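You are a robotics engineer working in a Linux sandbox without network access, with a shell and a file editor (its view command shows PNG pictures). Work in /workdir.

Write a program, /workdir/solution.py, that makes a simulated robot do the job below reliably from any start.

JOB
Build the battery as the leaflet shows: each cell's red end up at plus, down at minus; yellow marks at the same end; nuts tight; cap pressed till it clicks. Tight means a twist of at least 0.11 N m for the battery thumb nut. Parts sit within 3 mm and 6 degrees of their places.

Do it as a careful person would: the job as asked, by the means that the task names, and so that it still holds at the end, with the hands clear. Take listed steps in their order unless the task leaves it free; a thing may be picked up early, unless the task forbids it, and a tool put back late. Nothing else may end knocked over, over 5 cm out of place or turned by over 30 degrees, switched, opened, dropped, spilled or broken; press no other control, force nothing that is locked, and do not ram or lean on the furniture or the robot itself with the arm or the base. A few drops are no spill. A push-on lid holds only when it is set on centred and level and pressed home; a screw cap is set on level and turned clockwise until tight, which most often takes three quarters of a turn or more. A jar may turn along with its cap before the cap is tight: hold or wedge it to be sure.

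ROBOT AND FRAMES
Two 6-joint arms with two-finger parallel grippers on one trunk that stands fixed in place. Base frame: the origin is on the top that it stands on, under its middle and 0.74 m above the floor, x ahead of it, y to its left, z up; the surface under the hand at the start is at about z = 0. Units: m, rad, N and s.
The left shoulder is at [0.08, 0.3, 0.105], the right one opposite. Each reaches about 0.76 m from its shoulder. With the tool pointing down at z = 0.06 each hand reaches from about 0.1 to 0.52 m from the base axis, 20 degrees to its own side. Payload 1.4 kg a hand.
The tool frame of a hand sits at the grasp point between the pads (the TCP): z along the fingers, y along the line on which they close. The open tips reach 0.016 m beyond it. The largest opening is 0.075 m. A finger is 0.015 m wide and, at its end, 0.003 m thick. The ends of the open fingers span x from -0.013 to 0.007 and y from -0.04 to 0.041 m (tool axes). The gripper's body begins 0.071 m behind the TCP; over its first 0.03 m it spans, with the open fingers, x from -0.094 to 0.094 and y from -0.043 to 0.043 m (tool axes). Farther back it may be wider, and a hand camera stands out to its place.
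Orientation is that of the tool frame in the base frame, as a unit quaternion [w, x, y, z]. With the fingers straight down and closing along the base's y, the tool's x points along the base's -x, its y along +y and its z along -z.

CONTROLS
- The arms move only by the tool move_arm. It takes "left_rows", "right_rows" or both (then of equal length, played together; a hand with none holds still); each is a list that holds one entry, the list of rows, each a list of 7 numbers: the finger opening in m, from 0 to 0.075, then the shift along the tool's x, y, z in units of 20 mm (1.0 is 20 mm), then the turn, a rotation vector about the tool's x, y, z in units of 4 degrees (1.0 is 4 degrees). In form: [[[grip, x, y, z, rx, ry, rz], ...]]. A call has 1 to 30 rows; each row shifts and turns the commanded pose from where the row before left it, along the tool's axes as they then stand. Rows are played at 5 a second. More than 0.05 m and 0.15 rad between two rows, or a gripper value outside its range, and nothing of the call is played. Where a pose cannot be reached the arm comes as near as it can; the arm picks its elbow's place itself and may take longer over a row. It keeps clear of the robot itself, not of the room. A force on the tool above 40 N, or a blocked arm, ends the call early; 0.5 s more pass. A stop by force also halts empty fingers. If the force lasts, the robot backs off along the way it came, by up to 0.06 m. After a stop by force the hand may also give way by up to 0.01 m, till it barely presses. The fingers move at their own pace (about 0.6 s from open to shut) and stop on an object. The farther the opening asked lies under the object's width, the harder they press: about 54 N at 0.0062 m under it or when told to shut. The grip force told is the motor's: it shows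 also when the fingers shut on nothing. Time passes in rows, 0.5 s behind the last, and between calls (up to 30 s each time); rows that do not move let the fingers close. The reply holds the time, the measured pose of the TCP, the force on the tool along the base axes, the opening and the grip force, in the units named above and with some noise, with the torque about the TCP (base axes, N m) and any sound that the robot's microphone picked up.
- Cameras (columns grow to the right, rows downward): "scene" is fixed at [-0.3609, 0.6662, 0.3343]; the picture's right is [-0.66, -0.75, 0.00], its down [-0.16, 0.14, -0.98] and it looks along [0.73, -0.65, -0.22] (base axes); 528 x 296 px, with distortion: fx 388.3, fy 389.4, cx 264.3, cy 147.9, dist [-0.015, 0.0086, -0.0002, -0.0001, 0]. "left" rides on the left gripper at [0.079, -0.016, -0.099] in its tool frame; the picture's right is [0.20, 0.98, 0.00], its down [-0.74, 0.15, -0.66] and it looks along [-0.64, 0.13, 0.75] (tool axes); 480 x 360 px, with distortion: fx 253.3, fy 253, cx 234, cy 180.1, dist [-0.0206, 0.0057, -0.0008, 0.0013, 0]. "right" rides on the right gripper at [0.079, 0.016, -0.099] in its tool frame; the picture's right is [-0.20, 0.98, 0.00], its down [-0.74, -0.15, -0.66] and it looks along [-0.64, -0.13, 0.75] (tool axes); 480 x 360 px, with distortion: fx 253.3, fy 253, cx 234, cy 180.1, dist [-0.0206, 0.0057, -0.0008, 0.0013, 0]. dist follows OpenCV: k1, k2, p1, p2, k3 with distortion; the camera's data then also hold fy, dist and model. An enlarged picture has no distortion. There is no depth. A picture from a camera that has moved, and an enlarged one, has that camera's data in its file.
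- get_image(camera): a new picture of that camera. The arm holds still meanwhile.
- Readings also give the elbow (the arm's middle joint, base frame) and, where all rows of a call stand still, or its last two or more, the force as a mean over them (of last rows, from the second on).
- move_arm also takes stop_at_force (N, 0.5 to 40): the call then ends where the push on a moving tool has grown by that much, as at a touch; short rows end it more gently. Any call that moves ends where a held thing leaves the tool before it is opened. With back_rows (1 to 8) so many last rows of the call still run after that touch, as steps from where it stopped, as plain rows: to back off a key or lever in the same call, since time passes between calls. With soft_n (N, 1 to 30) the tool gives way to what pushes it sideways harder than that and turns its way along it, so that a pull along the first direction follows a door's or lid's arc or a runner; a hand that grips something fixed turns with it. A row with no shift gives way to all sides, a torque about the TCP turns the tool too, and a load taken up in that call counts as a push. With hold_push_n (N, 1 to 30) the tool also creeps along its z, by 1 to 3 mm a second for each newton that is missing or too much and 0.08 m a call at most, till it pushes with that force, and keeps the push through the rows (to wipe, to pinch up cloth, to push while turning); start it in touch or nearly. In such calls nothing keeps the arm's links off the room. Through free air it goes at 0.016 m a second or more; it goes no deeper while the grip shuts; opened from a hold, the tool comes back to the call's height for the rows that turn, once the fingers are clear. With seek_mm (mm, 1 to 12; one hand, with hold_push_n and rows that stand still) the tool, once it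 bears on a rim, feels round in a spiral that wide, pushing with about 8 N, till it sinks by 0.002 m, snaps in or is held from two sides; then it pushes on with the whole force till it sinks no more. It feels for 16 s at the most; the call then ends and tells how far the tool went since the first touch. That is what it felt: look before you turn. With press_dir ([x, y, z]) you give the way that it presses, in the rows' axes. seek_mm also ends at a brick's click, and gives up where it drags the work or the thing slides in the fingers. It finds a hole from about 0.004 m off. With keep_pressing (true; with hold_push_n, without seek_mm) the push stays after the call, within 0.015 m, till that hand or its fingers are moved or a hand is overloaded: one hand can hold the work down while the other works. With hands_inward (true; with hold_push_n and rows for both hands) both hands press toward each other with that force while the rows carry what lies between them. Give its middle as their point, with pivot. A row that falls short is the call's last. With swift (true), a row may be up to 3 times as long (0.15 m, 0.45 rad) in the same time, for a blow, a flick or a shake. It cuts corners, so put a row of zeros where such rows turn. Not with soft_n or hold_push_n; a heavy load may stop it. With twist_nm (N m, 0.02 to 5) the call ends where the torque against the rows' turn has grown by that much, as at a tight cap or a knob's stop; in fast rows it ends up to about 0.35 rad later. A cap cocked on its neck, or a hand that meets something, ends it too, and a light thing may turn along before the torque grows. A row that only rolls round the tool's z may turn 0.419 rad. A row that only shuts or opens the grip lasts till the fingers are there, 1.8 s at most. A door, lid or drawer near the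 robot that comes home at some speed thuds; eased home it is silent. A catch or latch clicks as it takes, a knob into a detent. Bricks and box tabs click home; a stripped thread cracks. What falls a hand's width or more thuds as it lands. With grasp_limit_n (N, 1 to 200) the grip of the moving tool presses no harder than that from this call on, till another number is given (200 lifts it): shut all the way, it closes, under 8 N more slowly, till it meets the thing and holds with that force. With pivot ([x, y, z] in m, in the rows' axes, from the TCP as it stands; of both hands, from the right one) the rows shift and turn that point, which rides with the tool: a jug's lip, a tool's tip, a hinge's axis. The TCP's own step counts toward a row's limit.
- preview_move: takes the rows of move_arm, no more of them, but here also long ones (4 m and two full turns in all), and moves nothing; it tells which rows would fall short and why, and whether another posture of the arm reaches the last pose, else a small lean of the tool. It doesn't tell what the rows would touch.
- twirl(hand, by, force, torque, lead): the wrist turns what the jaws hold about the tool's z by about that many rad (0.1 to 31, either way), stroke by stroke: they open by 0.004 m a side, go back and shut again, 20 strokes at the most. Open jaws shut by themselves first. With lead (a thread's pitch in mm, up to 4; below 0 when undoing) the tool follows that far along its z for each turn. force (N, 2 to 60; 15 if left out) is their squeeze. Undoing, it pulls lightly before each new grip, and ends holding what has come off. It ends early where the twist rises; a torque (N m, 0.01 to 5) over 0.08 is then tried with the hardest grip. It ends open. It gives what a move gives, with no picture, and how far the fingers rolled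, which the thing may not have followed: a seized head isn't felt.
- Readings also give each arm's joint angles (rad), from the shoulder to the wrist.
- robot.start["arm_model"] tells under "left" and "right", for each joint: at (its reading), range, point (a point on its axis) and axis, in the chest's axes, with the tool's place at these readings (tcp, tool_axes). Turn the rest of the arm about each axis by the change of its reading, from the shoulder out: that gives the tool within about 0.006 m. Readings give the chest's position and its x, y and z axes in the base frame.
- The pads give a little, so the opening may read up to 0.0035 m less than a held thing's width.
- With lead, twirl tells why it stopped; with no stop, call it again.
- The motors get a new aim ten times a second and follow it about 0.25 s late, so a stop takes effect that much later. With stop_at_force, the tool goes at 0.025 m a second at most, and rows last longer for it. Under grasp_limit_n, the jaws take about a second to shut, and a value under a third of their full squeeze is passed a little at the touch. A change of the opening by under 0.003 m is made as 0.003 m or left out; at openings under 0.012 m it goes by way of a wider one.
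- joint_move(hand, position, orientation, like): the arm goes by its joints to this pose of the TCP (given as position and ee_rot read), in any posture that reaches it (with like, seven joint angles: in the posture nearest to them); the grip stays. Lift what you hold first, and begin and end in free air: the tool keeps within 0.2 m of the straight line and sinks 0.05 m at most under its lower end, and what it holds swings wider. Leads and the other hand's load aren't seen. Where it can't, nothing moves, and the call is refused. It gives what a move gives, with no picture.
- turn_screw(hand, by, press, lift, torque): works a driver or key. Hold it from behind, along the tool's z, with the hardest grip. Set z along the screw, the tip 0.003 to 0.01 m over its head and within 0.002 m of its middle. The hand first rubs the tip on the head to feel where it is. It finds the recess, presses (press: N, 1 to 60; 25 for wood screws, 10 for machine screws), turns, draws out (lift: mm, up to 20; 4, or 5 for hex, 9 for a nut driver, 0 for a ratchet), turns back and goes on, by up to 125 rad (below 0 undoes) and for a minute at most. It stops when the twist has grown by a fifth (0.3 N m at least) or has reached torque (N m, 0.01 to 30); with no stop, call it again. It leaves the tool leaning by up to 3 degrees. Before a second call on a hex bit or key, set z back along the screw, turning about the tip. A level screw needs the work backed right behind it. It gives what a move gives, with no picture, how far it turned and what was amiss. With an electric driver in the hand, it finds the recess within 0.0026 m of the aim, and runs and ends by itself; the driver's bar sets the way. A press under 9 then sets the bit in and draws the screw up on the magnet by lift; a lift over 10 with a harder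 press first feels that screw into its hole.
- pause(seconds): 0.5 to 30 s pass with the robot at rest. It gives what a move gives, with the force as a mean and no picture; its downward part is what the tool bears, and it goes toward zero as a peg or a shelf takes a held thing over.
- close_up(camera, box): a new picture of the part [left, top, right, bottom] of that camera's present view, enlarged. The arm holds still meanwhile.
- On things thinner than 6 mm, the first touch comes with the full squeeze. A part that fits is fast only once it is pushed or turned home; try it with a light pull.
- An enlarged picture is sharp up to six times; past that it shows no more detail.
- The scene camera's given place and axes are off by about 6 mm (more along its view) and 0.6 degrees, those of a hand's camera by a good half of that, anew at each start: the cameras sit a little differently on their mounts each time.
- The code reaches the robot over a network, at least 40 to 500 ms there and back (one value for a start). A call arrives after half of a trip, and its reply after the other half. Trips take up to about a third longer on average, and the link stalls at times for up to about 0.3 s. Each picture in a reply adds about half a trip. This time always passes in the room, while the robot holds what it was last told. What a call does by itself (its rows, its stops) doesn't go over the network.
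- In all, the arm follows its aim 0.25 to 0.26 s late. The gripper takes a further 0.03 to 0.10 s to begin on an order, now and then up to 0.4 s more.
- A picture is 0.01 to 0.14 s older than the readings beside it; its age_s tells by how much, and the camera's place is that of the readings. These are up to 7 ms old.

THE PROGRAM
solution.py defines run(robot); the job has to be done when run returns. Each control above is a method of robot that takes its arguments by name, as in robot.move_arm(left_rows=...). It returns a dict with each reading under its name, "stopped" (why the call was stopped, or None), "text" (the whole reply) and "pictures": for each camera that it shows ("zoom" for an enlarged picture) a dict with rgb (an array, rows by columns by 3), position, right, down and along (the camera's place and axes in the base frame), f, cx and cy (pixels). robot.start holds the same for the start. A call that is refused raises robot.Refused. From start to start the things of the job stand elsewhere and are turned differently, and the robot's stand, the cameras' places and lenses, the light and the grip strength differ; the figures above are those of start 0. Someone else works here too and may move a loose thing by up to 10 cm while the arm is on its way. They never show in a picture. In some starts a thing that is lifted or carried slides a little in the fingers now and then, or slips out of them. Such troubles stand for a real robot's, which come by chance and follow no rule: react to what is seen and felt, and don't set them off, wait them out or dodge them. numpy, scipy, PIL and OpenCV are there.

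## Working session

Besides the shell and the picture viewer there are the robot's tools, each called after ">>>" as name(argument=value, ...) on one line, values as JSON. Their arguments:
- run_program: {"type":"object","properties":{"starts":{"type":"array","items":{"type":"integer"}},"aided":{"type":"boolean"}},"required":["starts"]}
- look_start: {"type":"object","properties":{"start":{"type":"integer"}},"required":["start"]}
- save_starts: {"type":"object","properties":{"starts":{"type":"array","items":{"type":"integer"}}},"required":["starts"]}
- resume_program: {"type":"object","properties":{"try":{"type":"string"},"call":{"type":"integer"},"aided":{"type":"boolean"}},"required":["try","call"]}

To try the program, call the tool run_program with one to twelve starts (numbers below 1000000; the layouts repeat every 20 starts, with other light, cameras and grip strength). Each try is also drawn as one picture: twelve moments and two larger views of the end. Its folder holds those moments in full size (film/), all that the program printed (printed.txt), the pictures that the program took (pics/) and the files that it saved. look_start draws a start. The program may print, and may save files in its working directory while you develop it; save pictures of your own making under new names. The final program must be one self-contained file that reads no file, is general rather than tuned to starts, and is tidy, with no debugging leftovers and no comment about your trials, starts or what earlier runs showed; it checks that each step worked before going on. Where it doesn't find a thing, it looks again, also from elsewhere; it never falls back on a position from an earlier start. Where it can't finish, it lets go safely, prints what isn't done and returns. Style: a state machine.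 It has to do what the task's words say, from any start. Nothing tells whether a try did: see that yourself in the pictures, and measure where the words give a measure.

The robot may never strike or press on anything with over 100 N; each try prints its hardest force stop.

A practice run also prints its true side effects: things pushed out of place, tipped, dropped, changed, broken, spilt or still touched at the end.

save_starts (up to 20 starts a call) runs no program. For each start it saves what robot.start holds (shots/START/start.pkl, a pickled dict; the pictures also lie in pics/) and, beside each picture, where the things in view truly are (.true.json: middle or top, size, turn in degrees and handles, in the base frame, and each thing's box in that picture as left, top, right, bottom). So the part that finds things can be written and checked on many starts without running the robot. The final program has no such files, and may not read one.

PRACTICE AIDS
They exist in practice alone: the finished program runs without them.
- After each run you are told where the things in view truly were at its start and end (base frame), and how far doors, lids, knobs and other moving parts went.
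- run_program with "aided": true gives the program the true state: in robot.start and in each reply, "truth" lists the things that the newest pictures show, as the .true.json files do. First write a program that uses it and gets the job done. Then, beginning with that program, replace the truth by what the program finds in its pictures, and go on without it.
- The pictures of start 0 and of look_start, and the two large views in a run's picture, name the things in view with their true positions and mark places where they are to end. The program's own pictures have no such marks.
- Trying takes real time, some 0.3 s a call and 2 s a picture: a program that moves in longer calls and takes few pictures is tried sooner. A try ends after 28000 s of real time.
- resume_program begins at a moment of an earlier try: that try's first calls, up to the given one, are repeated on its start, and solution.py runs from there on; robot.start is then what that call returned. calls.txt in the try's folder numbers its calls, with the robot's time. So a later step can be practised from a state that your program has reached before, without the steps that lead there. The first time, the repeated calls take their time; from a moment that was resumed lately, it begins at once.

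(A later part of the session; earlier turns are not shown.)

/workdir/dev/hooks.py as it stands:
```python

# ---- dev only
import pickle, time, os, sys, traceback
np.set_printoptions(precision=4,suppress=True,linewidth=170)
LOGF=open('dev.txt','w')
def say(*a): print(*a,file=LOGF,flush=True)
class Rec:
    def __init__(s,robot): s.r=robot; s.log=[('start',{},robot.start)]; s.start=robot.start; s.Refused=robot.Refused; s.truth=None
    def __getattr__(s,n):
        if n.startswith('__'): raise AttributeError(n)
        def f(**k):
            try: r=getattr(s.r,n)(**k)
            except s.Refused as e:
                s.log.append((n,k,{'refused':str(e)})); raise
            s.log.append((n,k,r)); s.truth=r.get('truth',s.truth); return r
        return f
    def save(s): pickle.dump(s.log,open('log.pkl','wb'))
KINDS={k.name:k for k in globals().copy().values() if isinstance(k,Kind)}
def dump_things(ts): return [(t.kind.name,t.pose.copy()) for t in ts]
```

```bash
cd /workdir && ls && wc -l src/*.py dev/*.py && cat build.sh && cat src/s1_geom.py src/s2_shapes.py
```

```text
__pycache__
build.sh
dev
pics
runs
shots
solution.py
src
start0
tmp
   108 src/s1_geom.py
   262 src/s2_shapes.py
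   324 src/s3_vision.py
   252 src/s4_arm.py
   335 src/s5_room.py
    90 dev/base.py
    22 dev/e1.py
    28 dev/e2.py
    34 dev/e3.py
    14 dev/e4.py
    35 dev/e5.py
    81 dev/fit.py
    19 dev/hooks.py
    58 dev/off.py
  1281 dev/sol.py
  2943 total
#!/bin/bash
# build.sh            -> tidy solution ; build.sh extra.py ... -> with dev hooks and extras
cd /workdir
cat src/s*.py > dev/sol.py
if [ $# -eq 0 ]; then cp dev/sol.py solution.py; else cat dev/sol.py dev/hooks.py "$@" > solution.py; fi
python3 -m py_compile solution.py
"""Builds the six-cell battery as its leaflet shows.

The hand cameras find the parts by fitting their shapes to the pictures, and the arms are
calibrated on the cradle.  A state machine then takes the leaflet's steps one by one: find the
part, take it (passing it between the hands where reach or its way up demands), set it in,
check the result.  Lengths are in metres, except in the tables of shapes, which use mm.
"""
import math

import cv2
import numpy as np
from scipy.sparse.csgraph import dijkstra
from scipy.spatial import ConvexHull
from scipy.spatial.transform import Rotation

MM = 1e-3
DEG = math.pi / 180
EX, EY, EZ = np.eye(3)
RANDOM = np.random.default_rng(0)


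class Setback(Exception):
    """A step did not go as planned; the state machine looks again and retries."""


# ---------------------------------------------------------------------------------------------
# Poses, as 4 x 4 matrices

def frame(place=(0, 0, 0), turn=(0, 0, 0)):
    """Pose from a place and a rotation vector, or many poses from arrays of them."""
    place, turn = np.broadcast_arrays(np.asarray(place, float), np.asarray(turn, float))
    pose = np.zeros(place.shape[:-1] + (4, 4))
    matrices = Rotation.from_rotvec(turn.reshape(-1, 3).copy()).as_matrix()
    pose[..., :3, :3] = matrices.reshape(place.shape + (3,))
    pose[..., :3, 3] = place
    pose[..., 3, 3] = 1
    return pose


def frame_of_axes(x, y, z, place):
    pose = frame(place)
    left, _, right = np.linalg.svd(np.column_stack([x, y, z]))
    pose[:3, :3] = left @ right
    return pose


def spin(angles, axis=EZ):
    return frame(turn=np.multiply.outer(angles, axis))


def inverse(pose):
    return np.linalg.inv(pose)


def apply(pose, points):
    """Points of a frame in its parent's axes; a stack of poses gives a stack of results."""
    points = np.asarray(points, float)
    if points.ndim == 1:
        return pose[..., :3, :3] @ points + pose[..., :3, 3]
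    return points @ np.swapaxes(pose[..., :3, :3], -1, -2) + pose[..., None, :3, 3]


def turn_of(pose):
    return Rotation.from_matrix(pose[..., :3, :3]).as_rotvec()


def change(start, end):
    """Shift and turn that lead from one pose to another, in the first one's axes."""
    step = inverse(start) @ end
    return np.r_[step[:3, 3], turn_of(step)]


def nudged(pose, step):
    return pose @ frame(step[:3], step[3:6])


def shifted(pose, offset):
    """The pose moved along the base axes."""
    return frame(offset) @ pose


def length(vectors):
    return np.linalg.norm(vectors, axis=-1)


def unit(vectors):
    return vectors / (length(vectors)[..., None] + 1e-12)


def heading(pose):
    return math.atan2(pose[1, 0], pose[0, 0])


def lean(pose):
    """Angle between a pose's z and the vertical."""
    return math.acos(np.clip(pose[2, 2], -1, 1))


def around(point, radius):
    """The point and six others at a distance from it."""
    return point + radius * np.r_[np.zeros((1, 3)), np.eye(3), -np.eye(3)]


def spread(shift_mm, turn_deg):
    """Standard deviations of a pose along and about its own axes."""
    return np.r_[np.ones(3) * shift_mm * MM, np.ones(3) * turn_deg * DEG]


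# ---------------------------------------------------------------------------------------------
# Shapes of the things and of the hand

COLOURS = {
    'table': (74, 113, 96), 'beige': (140, 133, 115), 'red': (198, 66, 60), 'green': (70, 118, 70),
    'orange': (208, 112, 56), 'copper': (128, 76, 42), 'yellow': (205, 165, 54), 'board': (54, 88, 60),
    'blue': (60, 100, 186), 'navy': (25, 45, 90), 'white': (230, 231, 232), 'paper': (200, 196, 184),
    'steel': (165, 166, 165), 'mirror': (108, 108, 95), 'grey': (126, 131, 137), 'shade': (90, 94, 99),
    'slate': (82, 84, 88), 'rod': (76, 88, 80), 'finger': (56, 56, 56), 'dark': (38, 38, 39)}
COLOUR_INDEX = {name: index for index, name in enumerate(COLOURS)}


class Solid:
    """Upright prism over a rounded rectangle; a very thin one is a mark on a face."""

    def __init__(self, colour, size, radius, z, at=(0, 0), fillet=0.0, edges=True):
        self.colour = COLOUR_INDEX[colour]
        self.half = np.r_[size, z[1] - z[0]] * MM / 2
        self.centre = np.r_[at, (z[0] + z[1]) / 2] * MM
        self.radius, self.fillet, self.edges = radius * MM, fillet * MM, edges
        self.is_mark = z[1] - z[0] < 0.2
        self.reach = length(self.half)
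        angles = np.linspace(0, 2 * math.pi, 32 if radius else 4, endpoint=False)
        normals = np.c_[np.cos(angles), np.sin(angles), 0 * angles]
        offsets = np.abs(normals[:, :2]) @ (self.half[:2] - self.radius) + self.radius
        self.normals = np.r_[normals, [EZ, -EZ]]
        self.offsets = np.r_[offsets, self.half[2], self.half[2]] + self.normals @ self.centre
        self.rim, self.outward = self.outline(int(np.clip(1.2 * sum(size), 20, 120)))

    def outline(self, count):
        """Evenly spaced points round the prism at mid height, with their outward normals."""
        quarter = np.linspace(0, math.pi / 2, 13)
        angles = np.concatenate([quarter + k * math.pi / 2 for k in range(4)] + [[2 * math.pi]])
        signs = np.repeat([[1, 1], [-1, 1], [-1, -1], [1, -1], [1, 1]], [13, 13, 13, 13, 1], axis=0)
        path = signs * (self.half[:2] - self.radius) + self.radius * np.c_[np.cos(angles), np.sin(angles)]
        run = np.r_[0, np.cumsum(length(np.diff(path, axis=0)) + 1e-9)]
        stations = (np.arange(count) + 0.5) / count * run[-1]
        x, y, angle = (np.interp(stations, run, values) for values in (*path.T, angles))
        return np.c_[x, y, 0 * x] + self.centre, np.c_[np.cos(angle), np.sin(angle), 0 * x]

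    def distance(self, points):
        """Signed distance of points from the surface."""
        over = np.abs(points - self.centre) - self.half
        flat = over[..., :2] + self.radius
        side = length(np.maximum(flat, 0)) + np.minimum(flat.max(-1), 0) - self.radius
        return (np.hypot(np.maximum(side, 0), np.maximum(over[..., 2], 0))
                + np.minimum(np.maximum(side, over[..., 2]), 0))

    def skin(self, pitch):
        """Points on the faces, with their normals."""
        steps = [((np.arange(n) + 0.5) / n * 2 - 1) * half for half in self.half
                 for n in [max(1, round(2 * half / pitch))]]
        rim, outward = self.outline(max(8, int(4 * self.half[:2].sum() / pitch)))
        grid = np.array([(x, y, 0) for x in steps[0] for y in steps[1]]) + self.centre
        grid = grid[self.distance(grid) < 0]
        points, normals = [grid + self.half[2] * EZ], [np.tile(EZ, (len(grid), 1))]
        if not self.is_mark:
            points += [grid - self.half[2] * EZ] + [rim + z * EZ for z in steps[2]]
            normals += [-normals[0]] + [outward] * len(steps[2])
        return np.vstack(points), np.vstack(normals)

    def contour(self, eye):
        """Points on the edges as seen from the eye, and directions leading out across them."""
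        facing = (self.outward * (eye - self.rim)).sum(1)
        along = np.cross(EZ, self.outward)
        points, across = [], []
        for up in (1,) if self.is_mark else (1, -1):
            cap_seen = up * (eye[2] - self.centre[2]) > self.half[2]
            loop = self.rim + up * self.half[2] * EZ
            corner = self.outward + up * EZ
            out = unit(np.cross(along, loop - eye))
            out *= np.sign((out * corner).sum(1))[:, None]
            keep = (facing > 0) != cap_seen
            if self.is_mark:
                keep = np.full(len(loop), cap_seen)
                out *= np.sign((out * self.outward).sum(1))[:, None]
            points.append((loop + self.fillet * (out - corner))[keep])
            across.append(out[keep])
        if not self.is_mark:
            count = int(np.clip(self.half[2] / MM, 2, 30))
            heights = ((np.arange(count) + 0.5) / count * 2 - 1) * (self.half[2] - self.fillet)
            bearing = math.atan2(*(eye - self.centre)[1::-1])
            for hand in (1, -1):
                out = EX
                for _ in range(3):
                    out = np.array([math.cos(bearing + hand * math.pi / 2),
                                    math.sin(bearing + hand * math.pi / 2), 0])
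                    pivot = self.centre + np.sign(out) * (self.half - self.radius) + self.radius * out
                    bearing = math.atan2(*(eye - pivot)[1::-1])
                points.append(pivot + np.outer(heights, EZ))
                across.append(np.tile(out, (count, 1)))
        return np.vstack(points), np.vstack(across)


class Hull:
    """Convex body that only hides what lies behind it."""

    def __init__(self, corners, margin):
        planes = ConvexHull(corners).equations
        self.normals, self.offsets = planes[:, :3], margin - planes[:, 3]
        self.centre = corners.mean(0)
        self.reach = length(corners - self.centre).max() + 2 * margin
        self.colour = COLOUR_INDEX['finger']


def disc(colour, diameter, z, at=(0, 0), **options):
    return Solid(colour, (diameter, diameter), diameter / 2, z, at, **options)


def layer(z, number=1):
    return z, z + 0.02 * number


class Kind:
    """A sort of thing: its solids, the coloured spots that give it away and how it can lie."""

    def __init__(self, name, solids, anchors, symmetry=1, lies=()):
        self.name, self.solids, self.symmetry = name, solids, symmetry
        self.bulk = [solid for solid in solids if not solid.is_mark]
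        self.low = np.min([solid.centre - solid.half for solid in self.bulk], axis=0)
        self.high = np.max([solid.centre + solid.half for solid in self.bulk], axis=0)
        self.middle = (self.low + self.high) / 2
        self.corners = np.stack(np.meshgrid(*np.c_[self.low, self.high]), -1).reshape(-1, 3)
        self.anchors = [(COLOUR_INDEX[colour], np.array(place) * MM, area * MM * MM)
                        for colour, place, area in anchors]
        pitch = length(self.high - self.low) / 28
        rows = []
        for solid in solids:
            step = solid.half[:2].min() / 6 if solid.is_mark else pitch
            points, normals = solid.skin(step)
            bare = np.all([other.distance(points + 1e-5 * normals) > 0 for other in solids], axis=0)
            rows.append(np.c_[points, normals, np.tile((solid.colour, step ** 2), (len(points), 1))][bare])
        rows = np.vstack(rows)
        self.patches = []
        for colour in np.unique(rows[:, 6]):
            own = rows[rows[:, 6] == colour]
            weight = own[:, 7].sum() ** 0.3
            own = own[RANDOM.permutation(len(own))[:120]]
            self.patches.append((int(colour), own[:, :3], own[:, 3:6], weight))
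        self.hull = np.vstack([points for solid in self.bulk for points in (
            solid.skin(max(pitch * 1.5, 7 * MM))[0], *(solid.rim[::3] + up * solid.half[2] * EZ for up in (1, -1)))])
        self.rests = [self.resting(frame(turn=np.array(turn) * DEG)) for turn in ((0, 0, 0), *lies)]

    def resting(self, turn):
        """The turned thing with its middle over the origin and its lowest point at z = 0."""
        middle = apply(turn, self.middle)
        return shifted(turn, (-middle[0], -middle[1], -apply(turn, self.hull)[:, 2].min()))


ROD_X, ROD_TOP, CRADLE_TOP = 52, 96, 32
POCKETS = [(0, 12.5), (0, -12.5), (-25, 12.5), (-25, -12.5), (25, 12.5), (25, -12.5)]


def is_plus(pocket):
    """The red rings, as the leaflet has them with the yellow end towards +x."""
    return (pocket[0] == 0) == (pocket[1] > 0)


CRADLE = Kind('cradle', [
    Solid('slate', (81.8, 58), 5, (3, CRADLE_TOP), fillet=0.6), Solid('slate', (124, 58), 8, (0, 3), fillet=0.3),
    disc('yellow', 14, (3, 19.6), (ROD_X, 0), fillet=0.4), disc('slate', 14, (3, 19.6), (-ROD_X, 0)),
    *[disc('rod', 4, (19.6, 84.4), (x, 0)) for x in (ROD_X, -ROD_X)],
    *[disc('white', 4.05, (84.4, 95), (x, 0)) for x in (ROD_X, -ROD_X)],
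    *[disc('white', 2.4, (95, ROD_TOP), (x, 0), edges=False) for x in (ROD_X, -ROD_X)],
    *[disc('red' if is_plus(at) else 'white', 25.2, layer(CRADLE_TOP), at) for at in POCKETS],
    *[disc('dark', 21.6, layer(CRADLE_TOP, 2), at, edges=False) for at in POCKETS]],
    anchors=[('red', (0, 12.5, CRADLE_TOP), 120), ('yellow', (ROD_X, 0, 14), 250)])
CELL = Kind('cell', [
    disc('green', 21.05, (0, 58), fillet=0.2), disc('red', 21.05, (58, 70), fillet=0.6),
    disc('steel', 8, layer(70), edges=False)],
    anchors=[('red', (0, 0, 66), 400)], symmetry=0,
    lies=[(0, 90, 0), (180, 0, 0)])
HOLDER = Kind('top holder', [
    Solid('grey', (124, 58), 8.2, (0, 14), fillet=0.6),
    *[disc('yellow', 10, layer(14), (47, y)) for y in (17, -17)],
    *[disc('dark', 4.6, layer(14), (x, 0)) for x in (ROD_X, -ROD_X)],
    *[Solid('shade', (39.4, 12.4), 0, layer(14), (-12.5, y)) for y in (12.5, -12.5)],
    Solid('shade', (17.4, 43.4), 0, layer(14), (22, 0))],
    anchors=[('yellow', (47, 17, 14), 78)])
BAR = Kind('link bar', [
    Solid('orange', (26, 11), 1, (2, 10), fillet=1), Solid('copper', (38, 11), 0.5, (0, 2), fillet=0.4)],
    anchors=[('orange', (0, 0, 6), 380)], symmetry=2, lies=[(90, 0, 0), (180, 0, 0)])
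BLOCK = Kind('terminal block', [
    Solid('yellow', (8, 16), 1.2, (10, 22), fillet=0.6), Solid('board', (16, 42), 0.8, (0, 10), fillet=0.6),
    *[disc('steel', 5.4, layer(10), (0, y), edges=False) for y in (15, -15)]],
    anchors=[('yellow', (0, 0, 17), 200)], symmetry=2, lies=[(0, 90, 0)])
COVER = Kind('cover', [
    Solid('blue', (124, 58), 8.2, (0, 10), fillet=0.8), Solid('dark', (10.4, 18.4), 0, layer(10), (22, 0)),
    *[disc('navy', 4.7, layer(10), (x, 0)) for x in (ROD_X, -ROD_X)]],
    anchors=[('blue', (0, 0, 8), 7000)])
NUT = Kind('thumb nut', [
    disc('mirror', 17, (0, 12), edges=False), disc('steel', 17.4, layer(12)), disc('dark', 3.8, layer(12, 2))],
    anchors=[('steel', (0, 0, 11), 230), ('dark', (0, 0, 12), 11)], symmetry=0, lies=[(0, 90, 0)])
CAP = Kind('dust cap', [Solid('red', (14, 22), 2, (0, 13), fillet=1)],
           anchors=[('red', (0, 0, 6.5), 380)], symmetry=2, lies=[(0, 90, 0), (90, 0, 0)])
KIT_TRAY = Kind('kit tray', [
    Solid('beige', (260, 220), 10, (0, 4)),
    *[Solid('beige', (244, 3.5), 0, (4, 10), (0, y)) for y in (108.2, -108.2)],
    *[Solid('beige', (3.5, 204), 0, (4, 10), (x, 0)) for x in (128.2, -128.2)],
    *[disc('beige', 6, (4, 10), (x, y), edges=False) for x in (125, -125) for y in (105, -105)]],
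    anchors=[], symmetry=2)
CELL_TRAY = Kind('cell tray', [Solid('beige', (190, 150), 10, (0, 10)),
                               Solid('beige', (150, 100), 10, (10, 20), edges=False)], anchors=[], symmetry=2)
LEAFLET = Kind('leaflet', [Solid('paper', (325, 420), 0, (-150, 0), (162.5, 0))], anchors=[])
WALL = Kind('wall', [Solid('paper', (300, 3000), 0, (0, 1500), (150, 0))], anchors=[])
LEAFLET_SLOPE, LEAFLET_DEPTH = 54.5 * DEG, 0.193
TRAY_FLOOR = 4 * MM


class Thing:
    def __init__(self, kind, pose):
        self.kind, self.pose = kind, pose

    @property
    def middle(self):
        return apply(self.pose, self.kind.middle)

    def distance(self, points):
        local = apply(inverse(self.pose), points)
        return np.min([solid.distance(local) for solid in self.kind.bulk], axis=0)

    def overlaps(self, other):
        core = (self.kind.hull + self.kind.middle) / 2
        return other.distance(apply(self.pose, core)).min() < 0


# A finger by height: the tool's z, its back and front edge in x, and its thickness.
FINGER = np.array([(16, -6, 7, 3), (7, -13, 7, 4.6), (-13, -32, 7, 7), (-33, -55, 7, 13),
                   (-55, -100, 7, 21)]) * MM
TIP_Z = FINGER[0, 0]
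FULL_GAP = 0.075


def hand_hulls(gap):
    """The fingers and the gripper's body, as they hide things from the hand's camera."""
    hulls = []
    for hand in (1, -1):
        levels = [[(x, hand * (gap / 2 + y), z) for x in (back, front) for y in (0, thickness)]
                  for z, back, front, thickness in FINGER]
        hulls += [Hull(np.vstack(levels[i:j]), 0.7 * MM) for i, j in ((0, 3), (2, 5))]
    body = [(x, y, z) for x in (-0.105, 0.008) for y in (-0.065, 0.065) for z in (-0.054, -0.095)]
    return hulls + [Hull(np.array(body), 2 * MM)]


def hand_spheres(gap):
    """Spheres (x, y, z, radius) that fill the hand and its camera."""
    spheres = []
    for z in np.r_[14.5:0:-3.5, -2:-20:-5, -24:-55:-9] * MM:
        back, front, thickness = (np.interp(-z, -FINGER[:, 0], FINGER[:, k]) for k in (1, 2, 3))
        radius = thickness / 2
        for x in np.linspace(back + radius, front - radius, 2 + int((front - back) / (1.5 * thickness))):
            spheres += [(x, hand * (gap / 2 + radius), z, radius) for hand in (1, -1)]
    spheres += [(x, y, z, 0.011) for x in np.linspace(-0.096, -0.002, 7)
                for y in np.linspace(-0.038, 0.038, 6) for z in (-0.066, -0.088)]
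    spheres += [(x, y, -0.111, 0.02) for x, y in ((0.082, 0.014), (0.082, -0.014), (0.045, 0), (0.01, 0))]
    return np.array(spheres)


HAND_BULK = np.array([(-0.002, 0, -0.005, 0.025), (-0.025, 0, -0.065, 0.062), (-0.075, 0, -0.075, 0.058),
                      (0.08, 0, -0.11, 0.035), (0.025, 0, -0.115, 0.03)])
```

```bash
cd /workdir && cat src/s3_vision.py
```

```text
# ---------------------------------------------------------------------------------------------
# Pictures: colours, what hides what, and fitting shapes to edges

def camera_pose(picture):
    return frame_of_axes(picture['right'], picture['down'], picture['along'], picture['position'])


def colour_features(rgb):
    """Two measures of hue that shade leaves alone, and the brightness."""
    logs = np.log(np.asarray(rgb, np.float32) + 8)
    return np.stack([logs[..., 0] - logs[..., 1], logs[..., 1] - logs[..., 2], logs.mean(-1)], -1)


PALETTE = colour_features(list(COLOURS.values()))
TABLE, BEIGE = COLOUR_INDEX['table'], COLOUR_INDEX['beige']


def likeness(features, colour):
    """How well colour features suit colours of the palette, from 0 to 1."""
    model = PALETTE[colour]
    strength, hue = length(model[..., :2]), unit(model[..., :2] + 1e-4)
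    off = features - model
    along = (off[..., :2] * hue).sum(-1) / (0.08 + 0.33 * strength)
    across = (off[..., 0] * hue[..., 1] - off[..., 1] * hue[..., 0]) / (0.07 + 0.09 * strength)
    bright = off[..., 2] / (0.5 + 0.3 * strength)
    return np.exp(-(along ** 2 + across ** 2 + bright ** 2) / 2)


def cast(eye, points, bodies):
    """Follows rays from the eye through points.

    Bodies are (pose, solids) pairs.  Gives for each ray the share of the way to its point at
    which it first hits, the colour there, and the number of the body and of its solid.
    """
    rays = points - eye
    first = np.full(len(rays), np.inf)
    colour, owner = np.full(len(rays), TABLE), np.full((len(rays), 2), -1)
    for number, (pose, solids) in enumerate(bodies):
        origin, local = apply(inverse(pose), eye), rays @ pose[:3, :3]
        centres = np.array([solid.centre for solid in solids]) - origin
        misses = (centres ** 2).sum(1) - (unit(local) @ centres.T) ** 2
        for index, solid in enumerate(solids):
            near = np.flatnonzero(misses[:, index] < solid.reach ** 2)
            if len(near):
                slopes = local[near] @ solid.normals.T + 1e-12
                shares = (solid.offsets - solid.normals @ origin) / slopes
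                enter = np.where(slopes < 0, shares, -np.inf).max(1)
                leave = np.where(slopes > 0, shares, np.inf).min(1)
                hit = (0 < enter) & (enter < leave) & (enter < first[near])
                near = near[hit]
                first[near], colour[near], owner[near] = enter[hit], solid.colour, (number, index)
    return first, colour, owner


class View:
    """A hand camera's picture, with the state of its arm."""

    def __init__(self, arm, picture):
        self.arm, self.joints, self.slack = arm, arm.joints, arm.slack
        self.read_pose = camera_pose(picture) @ inverse(arm.mount)
        self.hand = hand_hulls(arm.gap)
        self.focal, self.centre = picture['f'], np.array([picture['cx'], picture['cy']])
        self.size = np.array(picture['rgb'].shape[1::-1])
        self.rgb = cv2.GaussianBlur(picture['rgb'].astype(np.float32), (0, 0), 0.7)
        self.features = colour_features(self.rgb)
        self.features -= self.colour_cast()
        self.maps = {}
        self.settle()
        self.free = self.mask([(self.tool, self.hand)])

    def colour_cast(self):
        """The camera's error of colour and brightness, judged by the table's green."""
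        sample, tint = self.features[::4, ::4].reshape(-1, 3), self.arm.tint
        for _ in range(3):
            table = sample[likeness(sample - tint, TABLE) > 0.3]
            if len(table) < 0.15 * len(sample):
                return self.arm.tint
            tint = np.median(table, axis=0) - PALETTE[TABLE]
        self.arm.tint = (self.arm.tint + tint) / 2
        return tint

    def settle(self):
        """Takes the camera's pose from the arm's calibration as it now stands."""
        self.tool = self.arm.error(self.joints, self.slack) @ self.read_pose
        self.pose = self.tool @ self.arm.camera
        self.eye = self.pose[:3, 3]

    def project(self, points):
        """Pixels and depths of points."""
        local = (points - self.eye) @ self.pose[:3, :3]
        depth = np.maximum(local[..., 2], 1e-3)
        return self.focal * local[..., :2] / depth[..., None] + self.centre, depth

    def ray(self, pixel):
        return self.pose[:3, :3] @ np.r_[(pixel - self.centre) / self.focal, 1]

    def within(self, pixels, margin=0):
        return np.all((pixels >= margin) & (pixels <= self.size - 1 - margin), axis=-1)

    def mask(self, bodies):
        """Picture that is 0 where the bodies show and 1 elsewhere."""
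        columns, rows = np.meshgrid(*(np.arange(1.5, size, 4) for size in self.size))
        local = np.c_[(np.c_[columns.ravel(), rows.ravel()] - self.centre) / self.focal, np.ones(rows.size)]
        clear = cast(self.eye, apply(self.pose, local), bodies)[2][:, 0] < 0
        clear = cv2.erode(clear.reshape(rows.shape).astype(np.uint8), None)
        return cv2.resize(clear, tuple(self.size), interpolation=cv2.INTER_NEAREST)

    def look_up(self, image, points):
        """An image's values where points show, and which of the points are in free view."""
        pixels = self.project(points)[0]
        column, row = np.moveaxis(np.clip(pixels + 0.5, 0, self.size - 1).astype(int), -1, 0)
        return image[row, column], self.within(pixels) & (self.free[row, column] > 0)

    def colour_map(self, colour, grown=0):
        """Where a colour shows rather than the table or a tray, with its patches grown by some pixels."""
        if (colour, grown) not in self.maps:
            if grown:
                image = cv2.dilate(self.colour_map(colour), None, iterations=grown)
            else:
                image = likeness(self.features, colour)
                if colour not in (TABLE, BEIGE, COLOUR_INDEX['mirror'], COLOUR_INDEX['rod']):
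                    image *= np.minimum(image / (self.colour_map(TABLE) + self.colour_map(BEIGE) + 1e-3), 1)
            self.maps[colour, grown] = image
        return self.maps[colour, grown]

    def shows_table(self):
        return self.colour_map(TABLE) > 0.3

    def shows_tray(self):
        return self.colour_map(BEIGE) > 0.4

    def shows_print(self):
        """Where fine dark detail lies on a pale ground."""
        bright = np.ascontiguousarray(self.features[..., 2])
        detail = cv2.morphologyEx(bright, cv2.MORPH_BLACKHAT, np.ones((5, 5))) > 0.12
        pale = (length(self.features[..., :2]) < 0.2) & (bright > 4.75)
        detail, pale = (cv2.blur(image.astype(np.float32), (31, 31)) for image in (detail, pale))
        return (detail > 0.04) & (pale > 0.45)

    def blobs(self, colour):
        """Middles and areas of the patches of a colour, in pixels."""
        patches = ((self.colour_map(colour) > 0.25) & (self.free > 0)).astype(np.uint8)
        _, _, stats, middles = cv2.connectedComponentsWithStats(patches)
        return [(middle, area) for middle, area in zip(middles[1:], stats[1:, 4]) if area >= 8]

    def bodies(self, things):
        return [(thing.pose, thing.kind.solids) for thing in things] + [(self.tool, self.hand)]

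    def colour_score(self, kind, poses, leeway=0.3 * MM):
        """How well the colours in the picture suit a thing at each of several poses."""
        grown = min(int(leeway * self.focal / self.project(poses[0, :3, 3])[1] + 0.5), 10)
        total, weights = np.zeros(len(poses)), np.zeros(len(poses))
        for colour, points, normals, weight in kind.patches:
            places = apply(poses, points)
            facing = np.maximum((normals @ np.swapaxes(poses[:, :3, :3], 1, 2) * unit(self.eye - places)).sum(2), 0)
            values, seen = self.look_up(self.colour_map(colour, grown), places)
            weight = weight * (facing.mean(1) + 1e-9) ** -0.7
            total += weight * (facing * np.where(seen, np.minimum(2.5 * values, 1), 0.35)).mean(1)
            weights += weight * facing.mean(1)
        return total / weights

    def edges(self, things, others):
        """Where the things' edges should show: points, ways across them, colours inside and outside."""
        rows = []
        for number, thing in enumerate(things):
            eye = apply(inverse(thing.pose), self.eye)
            for index, solid in enumerate(thing.kind.solids):
                if solid.edges:
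                    points, across = solid.contour(eye)
                    rows.append(np.c_[apply(thing.pose, points), across @ thing.pose[:3, :3].T,
                                      np.tile((number, index, 0.35 * MM + 0.6 * solid.fillet), (len(points), 1))])
        rows = np.vstack(rows)
        rows = rows[self.within(self.project(rows[:, :3])[0], 4)]
        points, across, owner, offset = rows[:, :3], rows[:, 3:6], rows[:, 6:8], rows[:, 8:]
        share, colour, hit = cast(self.eye, np.r_[points - offset * across, points + offset * across],
                                  self.bodies(things + others))
        count = len(points)
        inner, outer = colour[:count], colour[count:]
        overhung = (hit[count:, 0] != owner[:, 0]) & (share[count:] < 0.98)
        keep = np.all(hit[:count] == owner, axis=1) & (inner != outer) & ~overhung
        return points[keep], across[keep], inner[keep], outer[keep]

    def find_edges(self, pixels, normals, inner, outer, windows):
        """Distance along each normal to the edge that suits best, and how good that edge is."""
        reach = int(windows.max()) + 4
        stations = np.arange(-reach, reach + 1)
        grid = (pixels[:, None] + normals[:, None] * stations[:, None]).astype(np.float32)
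        rgb, features = (cv2.remap(image, grid, None, cv2.INTER_LINEAR, borderMode=cv2.BORDER_REPLICATE)
                         for image in (self.rgb, self.features))
        slope = length(rgb[:, 2:] - rgb[:, :-2])
        before, here, after = slope[:, 1:-3], slope[:, 2:-2], slope[:, 3:-1]
        inside, outside = features[:, 1:-5], features[:, 5:-1]
        contrast = np.minimum(length((inside - outside) * (1, 1, 0.7)) / 0.35, 1)
        own, other = (likeness(inside, colour[:, None]) ** 0.3 for colour in (inner, outer))
        beyond_own, beyond_other = (likeness(outside, colour[:, None]) ** 0.3 for colour in (inner, outer))
        quality = contrast * np.clip(0.5 + own - other + beyond_other - beyond_own, 0.05, 1) * np.minimum(0.2 + own, 1)
        quality *= (here >= before) & (here > after) & (here > 4)
        offsets = stations[3:-3] + (before - after) / (2 * np.minimum(before - 2 * here + after, -1e-3))
        best = np.argmax(quality * np.exp(-(stations[3:-3] / windows[:, None]) ** 2), axis=1)
        picked = np.arange(len(best)), best
        return np.clip(offsets[picked], -reach, reach), quality[picked]


class Fit:
    """Moves a rigid group of things till its edges lie on those in the pictures.

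    The group may shift along and turn about the axes of the pivot, by about the given spreads.
    """

    def __init__(self, things, views, others, pivot, spreads, windows=(4, 2.5, 1.5, 1, 0.6)):
        self.things, self.pivot = things, pivot
        self.moved = [Thing(thing.kind, thing.pose) for thing in things]
        self.step = np.zeros(7)
        self.support = self.count = 0
        self.covariance = np.diag(spreads ** 2)
        prior = np.diag(np.r_[spreads, 0.1 * MM] ** -2.0)
        for window in windows:
            rows = np.vstack([self.measure(view, others, window * MM) for view in views])
            self.count = len(rows)
            if self.count < 8:
                self.support = 0
                return
            jacobian, (gaps, quality, noise, width) = rows[:, :7], rows[:, 7:].T
            delta = np.zeros(7)
            for scale in (0.6 * width, 0.3 * width, 0.2 * width):
                residual = gaps - jacobian @ delta
                weights = quality / (1 + (residual / np.maximum(scale, noise)) ** 2) / noise ** 2
                information = (jacobian.T * weights) @ jacobian * min(1, 60 / self.count)
                pull = (jacobian.T * weights) @ gaps * min(1, 60 / self.count)
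                delta = np.linalg.solve(information + prior, pull - prior @ self.step)
            self.step += delta
            self.support = np.mean((np.abs(gaps - jacobian @ delta) < 3 * noise) & (quality > 0.25))
            for moved, thing in zip(self.moved, things):
                moved.pose = self.motion @ thing.pose
            self.covariance = np.linalg.inv(information + prior)[:6, :6]

    @property
    def motion(self):
        return nudged(self.pivot, self.step) @ inverse(self.pivot)

    @property
    def pose(self):
        return self.moved[0].pose

    def measure(self, view, others, window):
        """One row for each edge point: its Jacobian, gap, quality, noise and window, all in metres."""
        points, across, inner, outer = view.edges(self.moved, others)
        if not len(points):
            return np.zeros((0, 11))
        pixels, depth = view.project(points)
        sight = unit(points - view.eye)
        along = view.project(points + 1e-4 * np.cross(sight, across))[0] - pixels
        normals = unit(np.c_[along[:, 1], -along[:, 0]])
        gain = ((view.project(points + 1e-4 * across)[0] - pixels) * normals).sum(1) / 1e-4
        normals *= np.sign(gain)[:, None]
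        out = unit(across - sight * (across * sight).sum(1)[:, None])
        pixel = np.abs((across * out).sum(1) / gain)
        windows = np.clip(window / pixel, 2, 40)
        offsets, quality = view.find_edges(pixels, normals, inner, outer, windows)
        out = out @ self.pivot[:3, :3]
        lever = apply(inverse(self.pivot), points) - self.step[:3]
        return np.c_[out, np.cross(lever, out), np.ones(len(out)), offsets * pixel - self.step[6], quality,
                     np.hypot(0.4 * pixel, 0.12 * MM), windows * pixel]

    def accept(self):
        for thing, moved in zip(self.things, self.moved):
            thing.pose = moved.pose


def guesses(view, kind, floor_at):
    """Likely poses of things of a kind, from the patches of their telling colours."""
    for colour, anchor, area in kind.anchors:
        for middle, pixels in view.blobs(colour):
            ray = view.ray(middle)
            if ray[2] > -0.25:
                continue
            for rest in kind.rests:
                round_about = kind.symmetry == 0 and abs(rest[2, 2]) > 0.9
                poses = spin(np.arange(0, 360, 360 if round_about else 10) * DEG) @ rest
                anchors = apply(poses, anchor)
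                place = view.eye + ray * (anchors[0, 2] - view.eye[2]) / ray[2]
                place = view.eye + ray * (anchors[0, 2] + floor_at(place) - view.eye[2]) / ray[2]
                if not 0.15 < pixels * (view.project(place)[1] / view.focal) ** 2 / area < 3.5:
                    continue
                poses[:, :3, 3] += place - anchors
                shift = math.sqrt(area) / 6 + 1 * MM
                scores = view.colour_score(kind, poses, min(shift, 2 * MM))
                if scores.max() > 0.35:
                    yield climb(view, kind, poses[np.argsort(-scores)[:4]], shift)


def climb(view, kind, poses, shift):
    """Improves resting poses by trying others round them; gives the best score and its pose."""
    steps = np.random.default_rng(1).normal(size=(40, 3)) * (np.arange(40) > 0)[:, None]
    for scale in (1, 0.6, 0.3):
        moves = frame(steps * (shift, shift, 0) * scale, steps * (0, 0, 5 * DEG) * scale)
        pivots = frame(apply(poses, kind.middle))[:, None]
        poses = (pivots @ moves @ inverse(pivots) @ poses[:, None]).reshape(-1, 4, 4)
        scores = view.colour_score(kind, poses, scale ** 2 * 1.5 * MM)
        poses = poses[np.argsort(-scores)[:2]]
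    return scores.max(), poses[0]


def detect(view, kind, others, floor_at, doubt):
    """Things of a kind in a picture, the surest first."""
    found = []
    for score, pose in sorted(guesses(view, kind, floor_at), key=lambda guess: -guess[0]):
        if score < 0.5:
            break
        thing = Thing(kind, pose)
        spreads = spread((6, 6, 0.5), (0.7, 0.7, 8)) + doubt * np.array([0, 0, 0.15, 0.7, 0.7, 0])
        fit = Fit([thing], [view], others, frame(thing.middle), spreads)
        fit.accept()
        colours = view.colour_score(kind, thing.pose[None])[0]
        if fit.support > 0.55 and colours > 0.55 and fit.count > 25:
            found.append((fit.support * colours, thing))
    things = []
    for merit, thing in sorted(found, key=lambda pair: -pair[0]):
        thing.merit = merit
        if not any(thing.overlaps(other) for other in things):
            things.append(thing)
    return things
```

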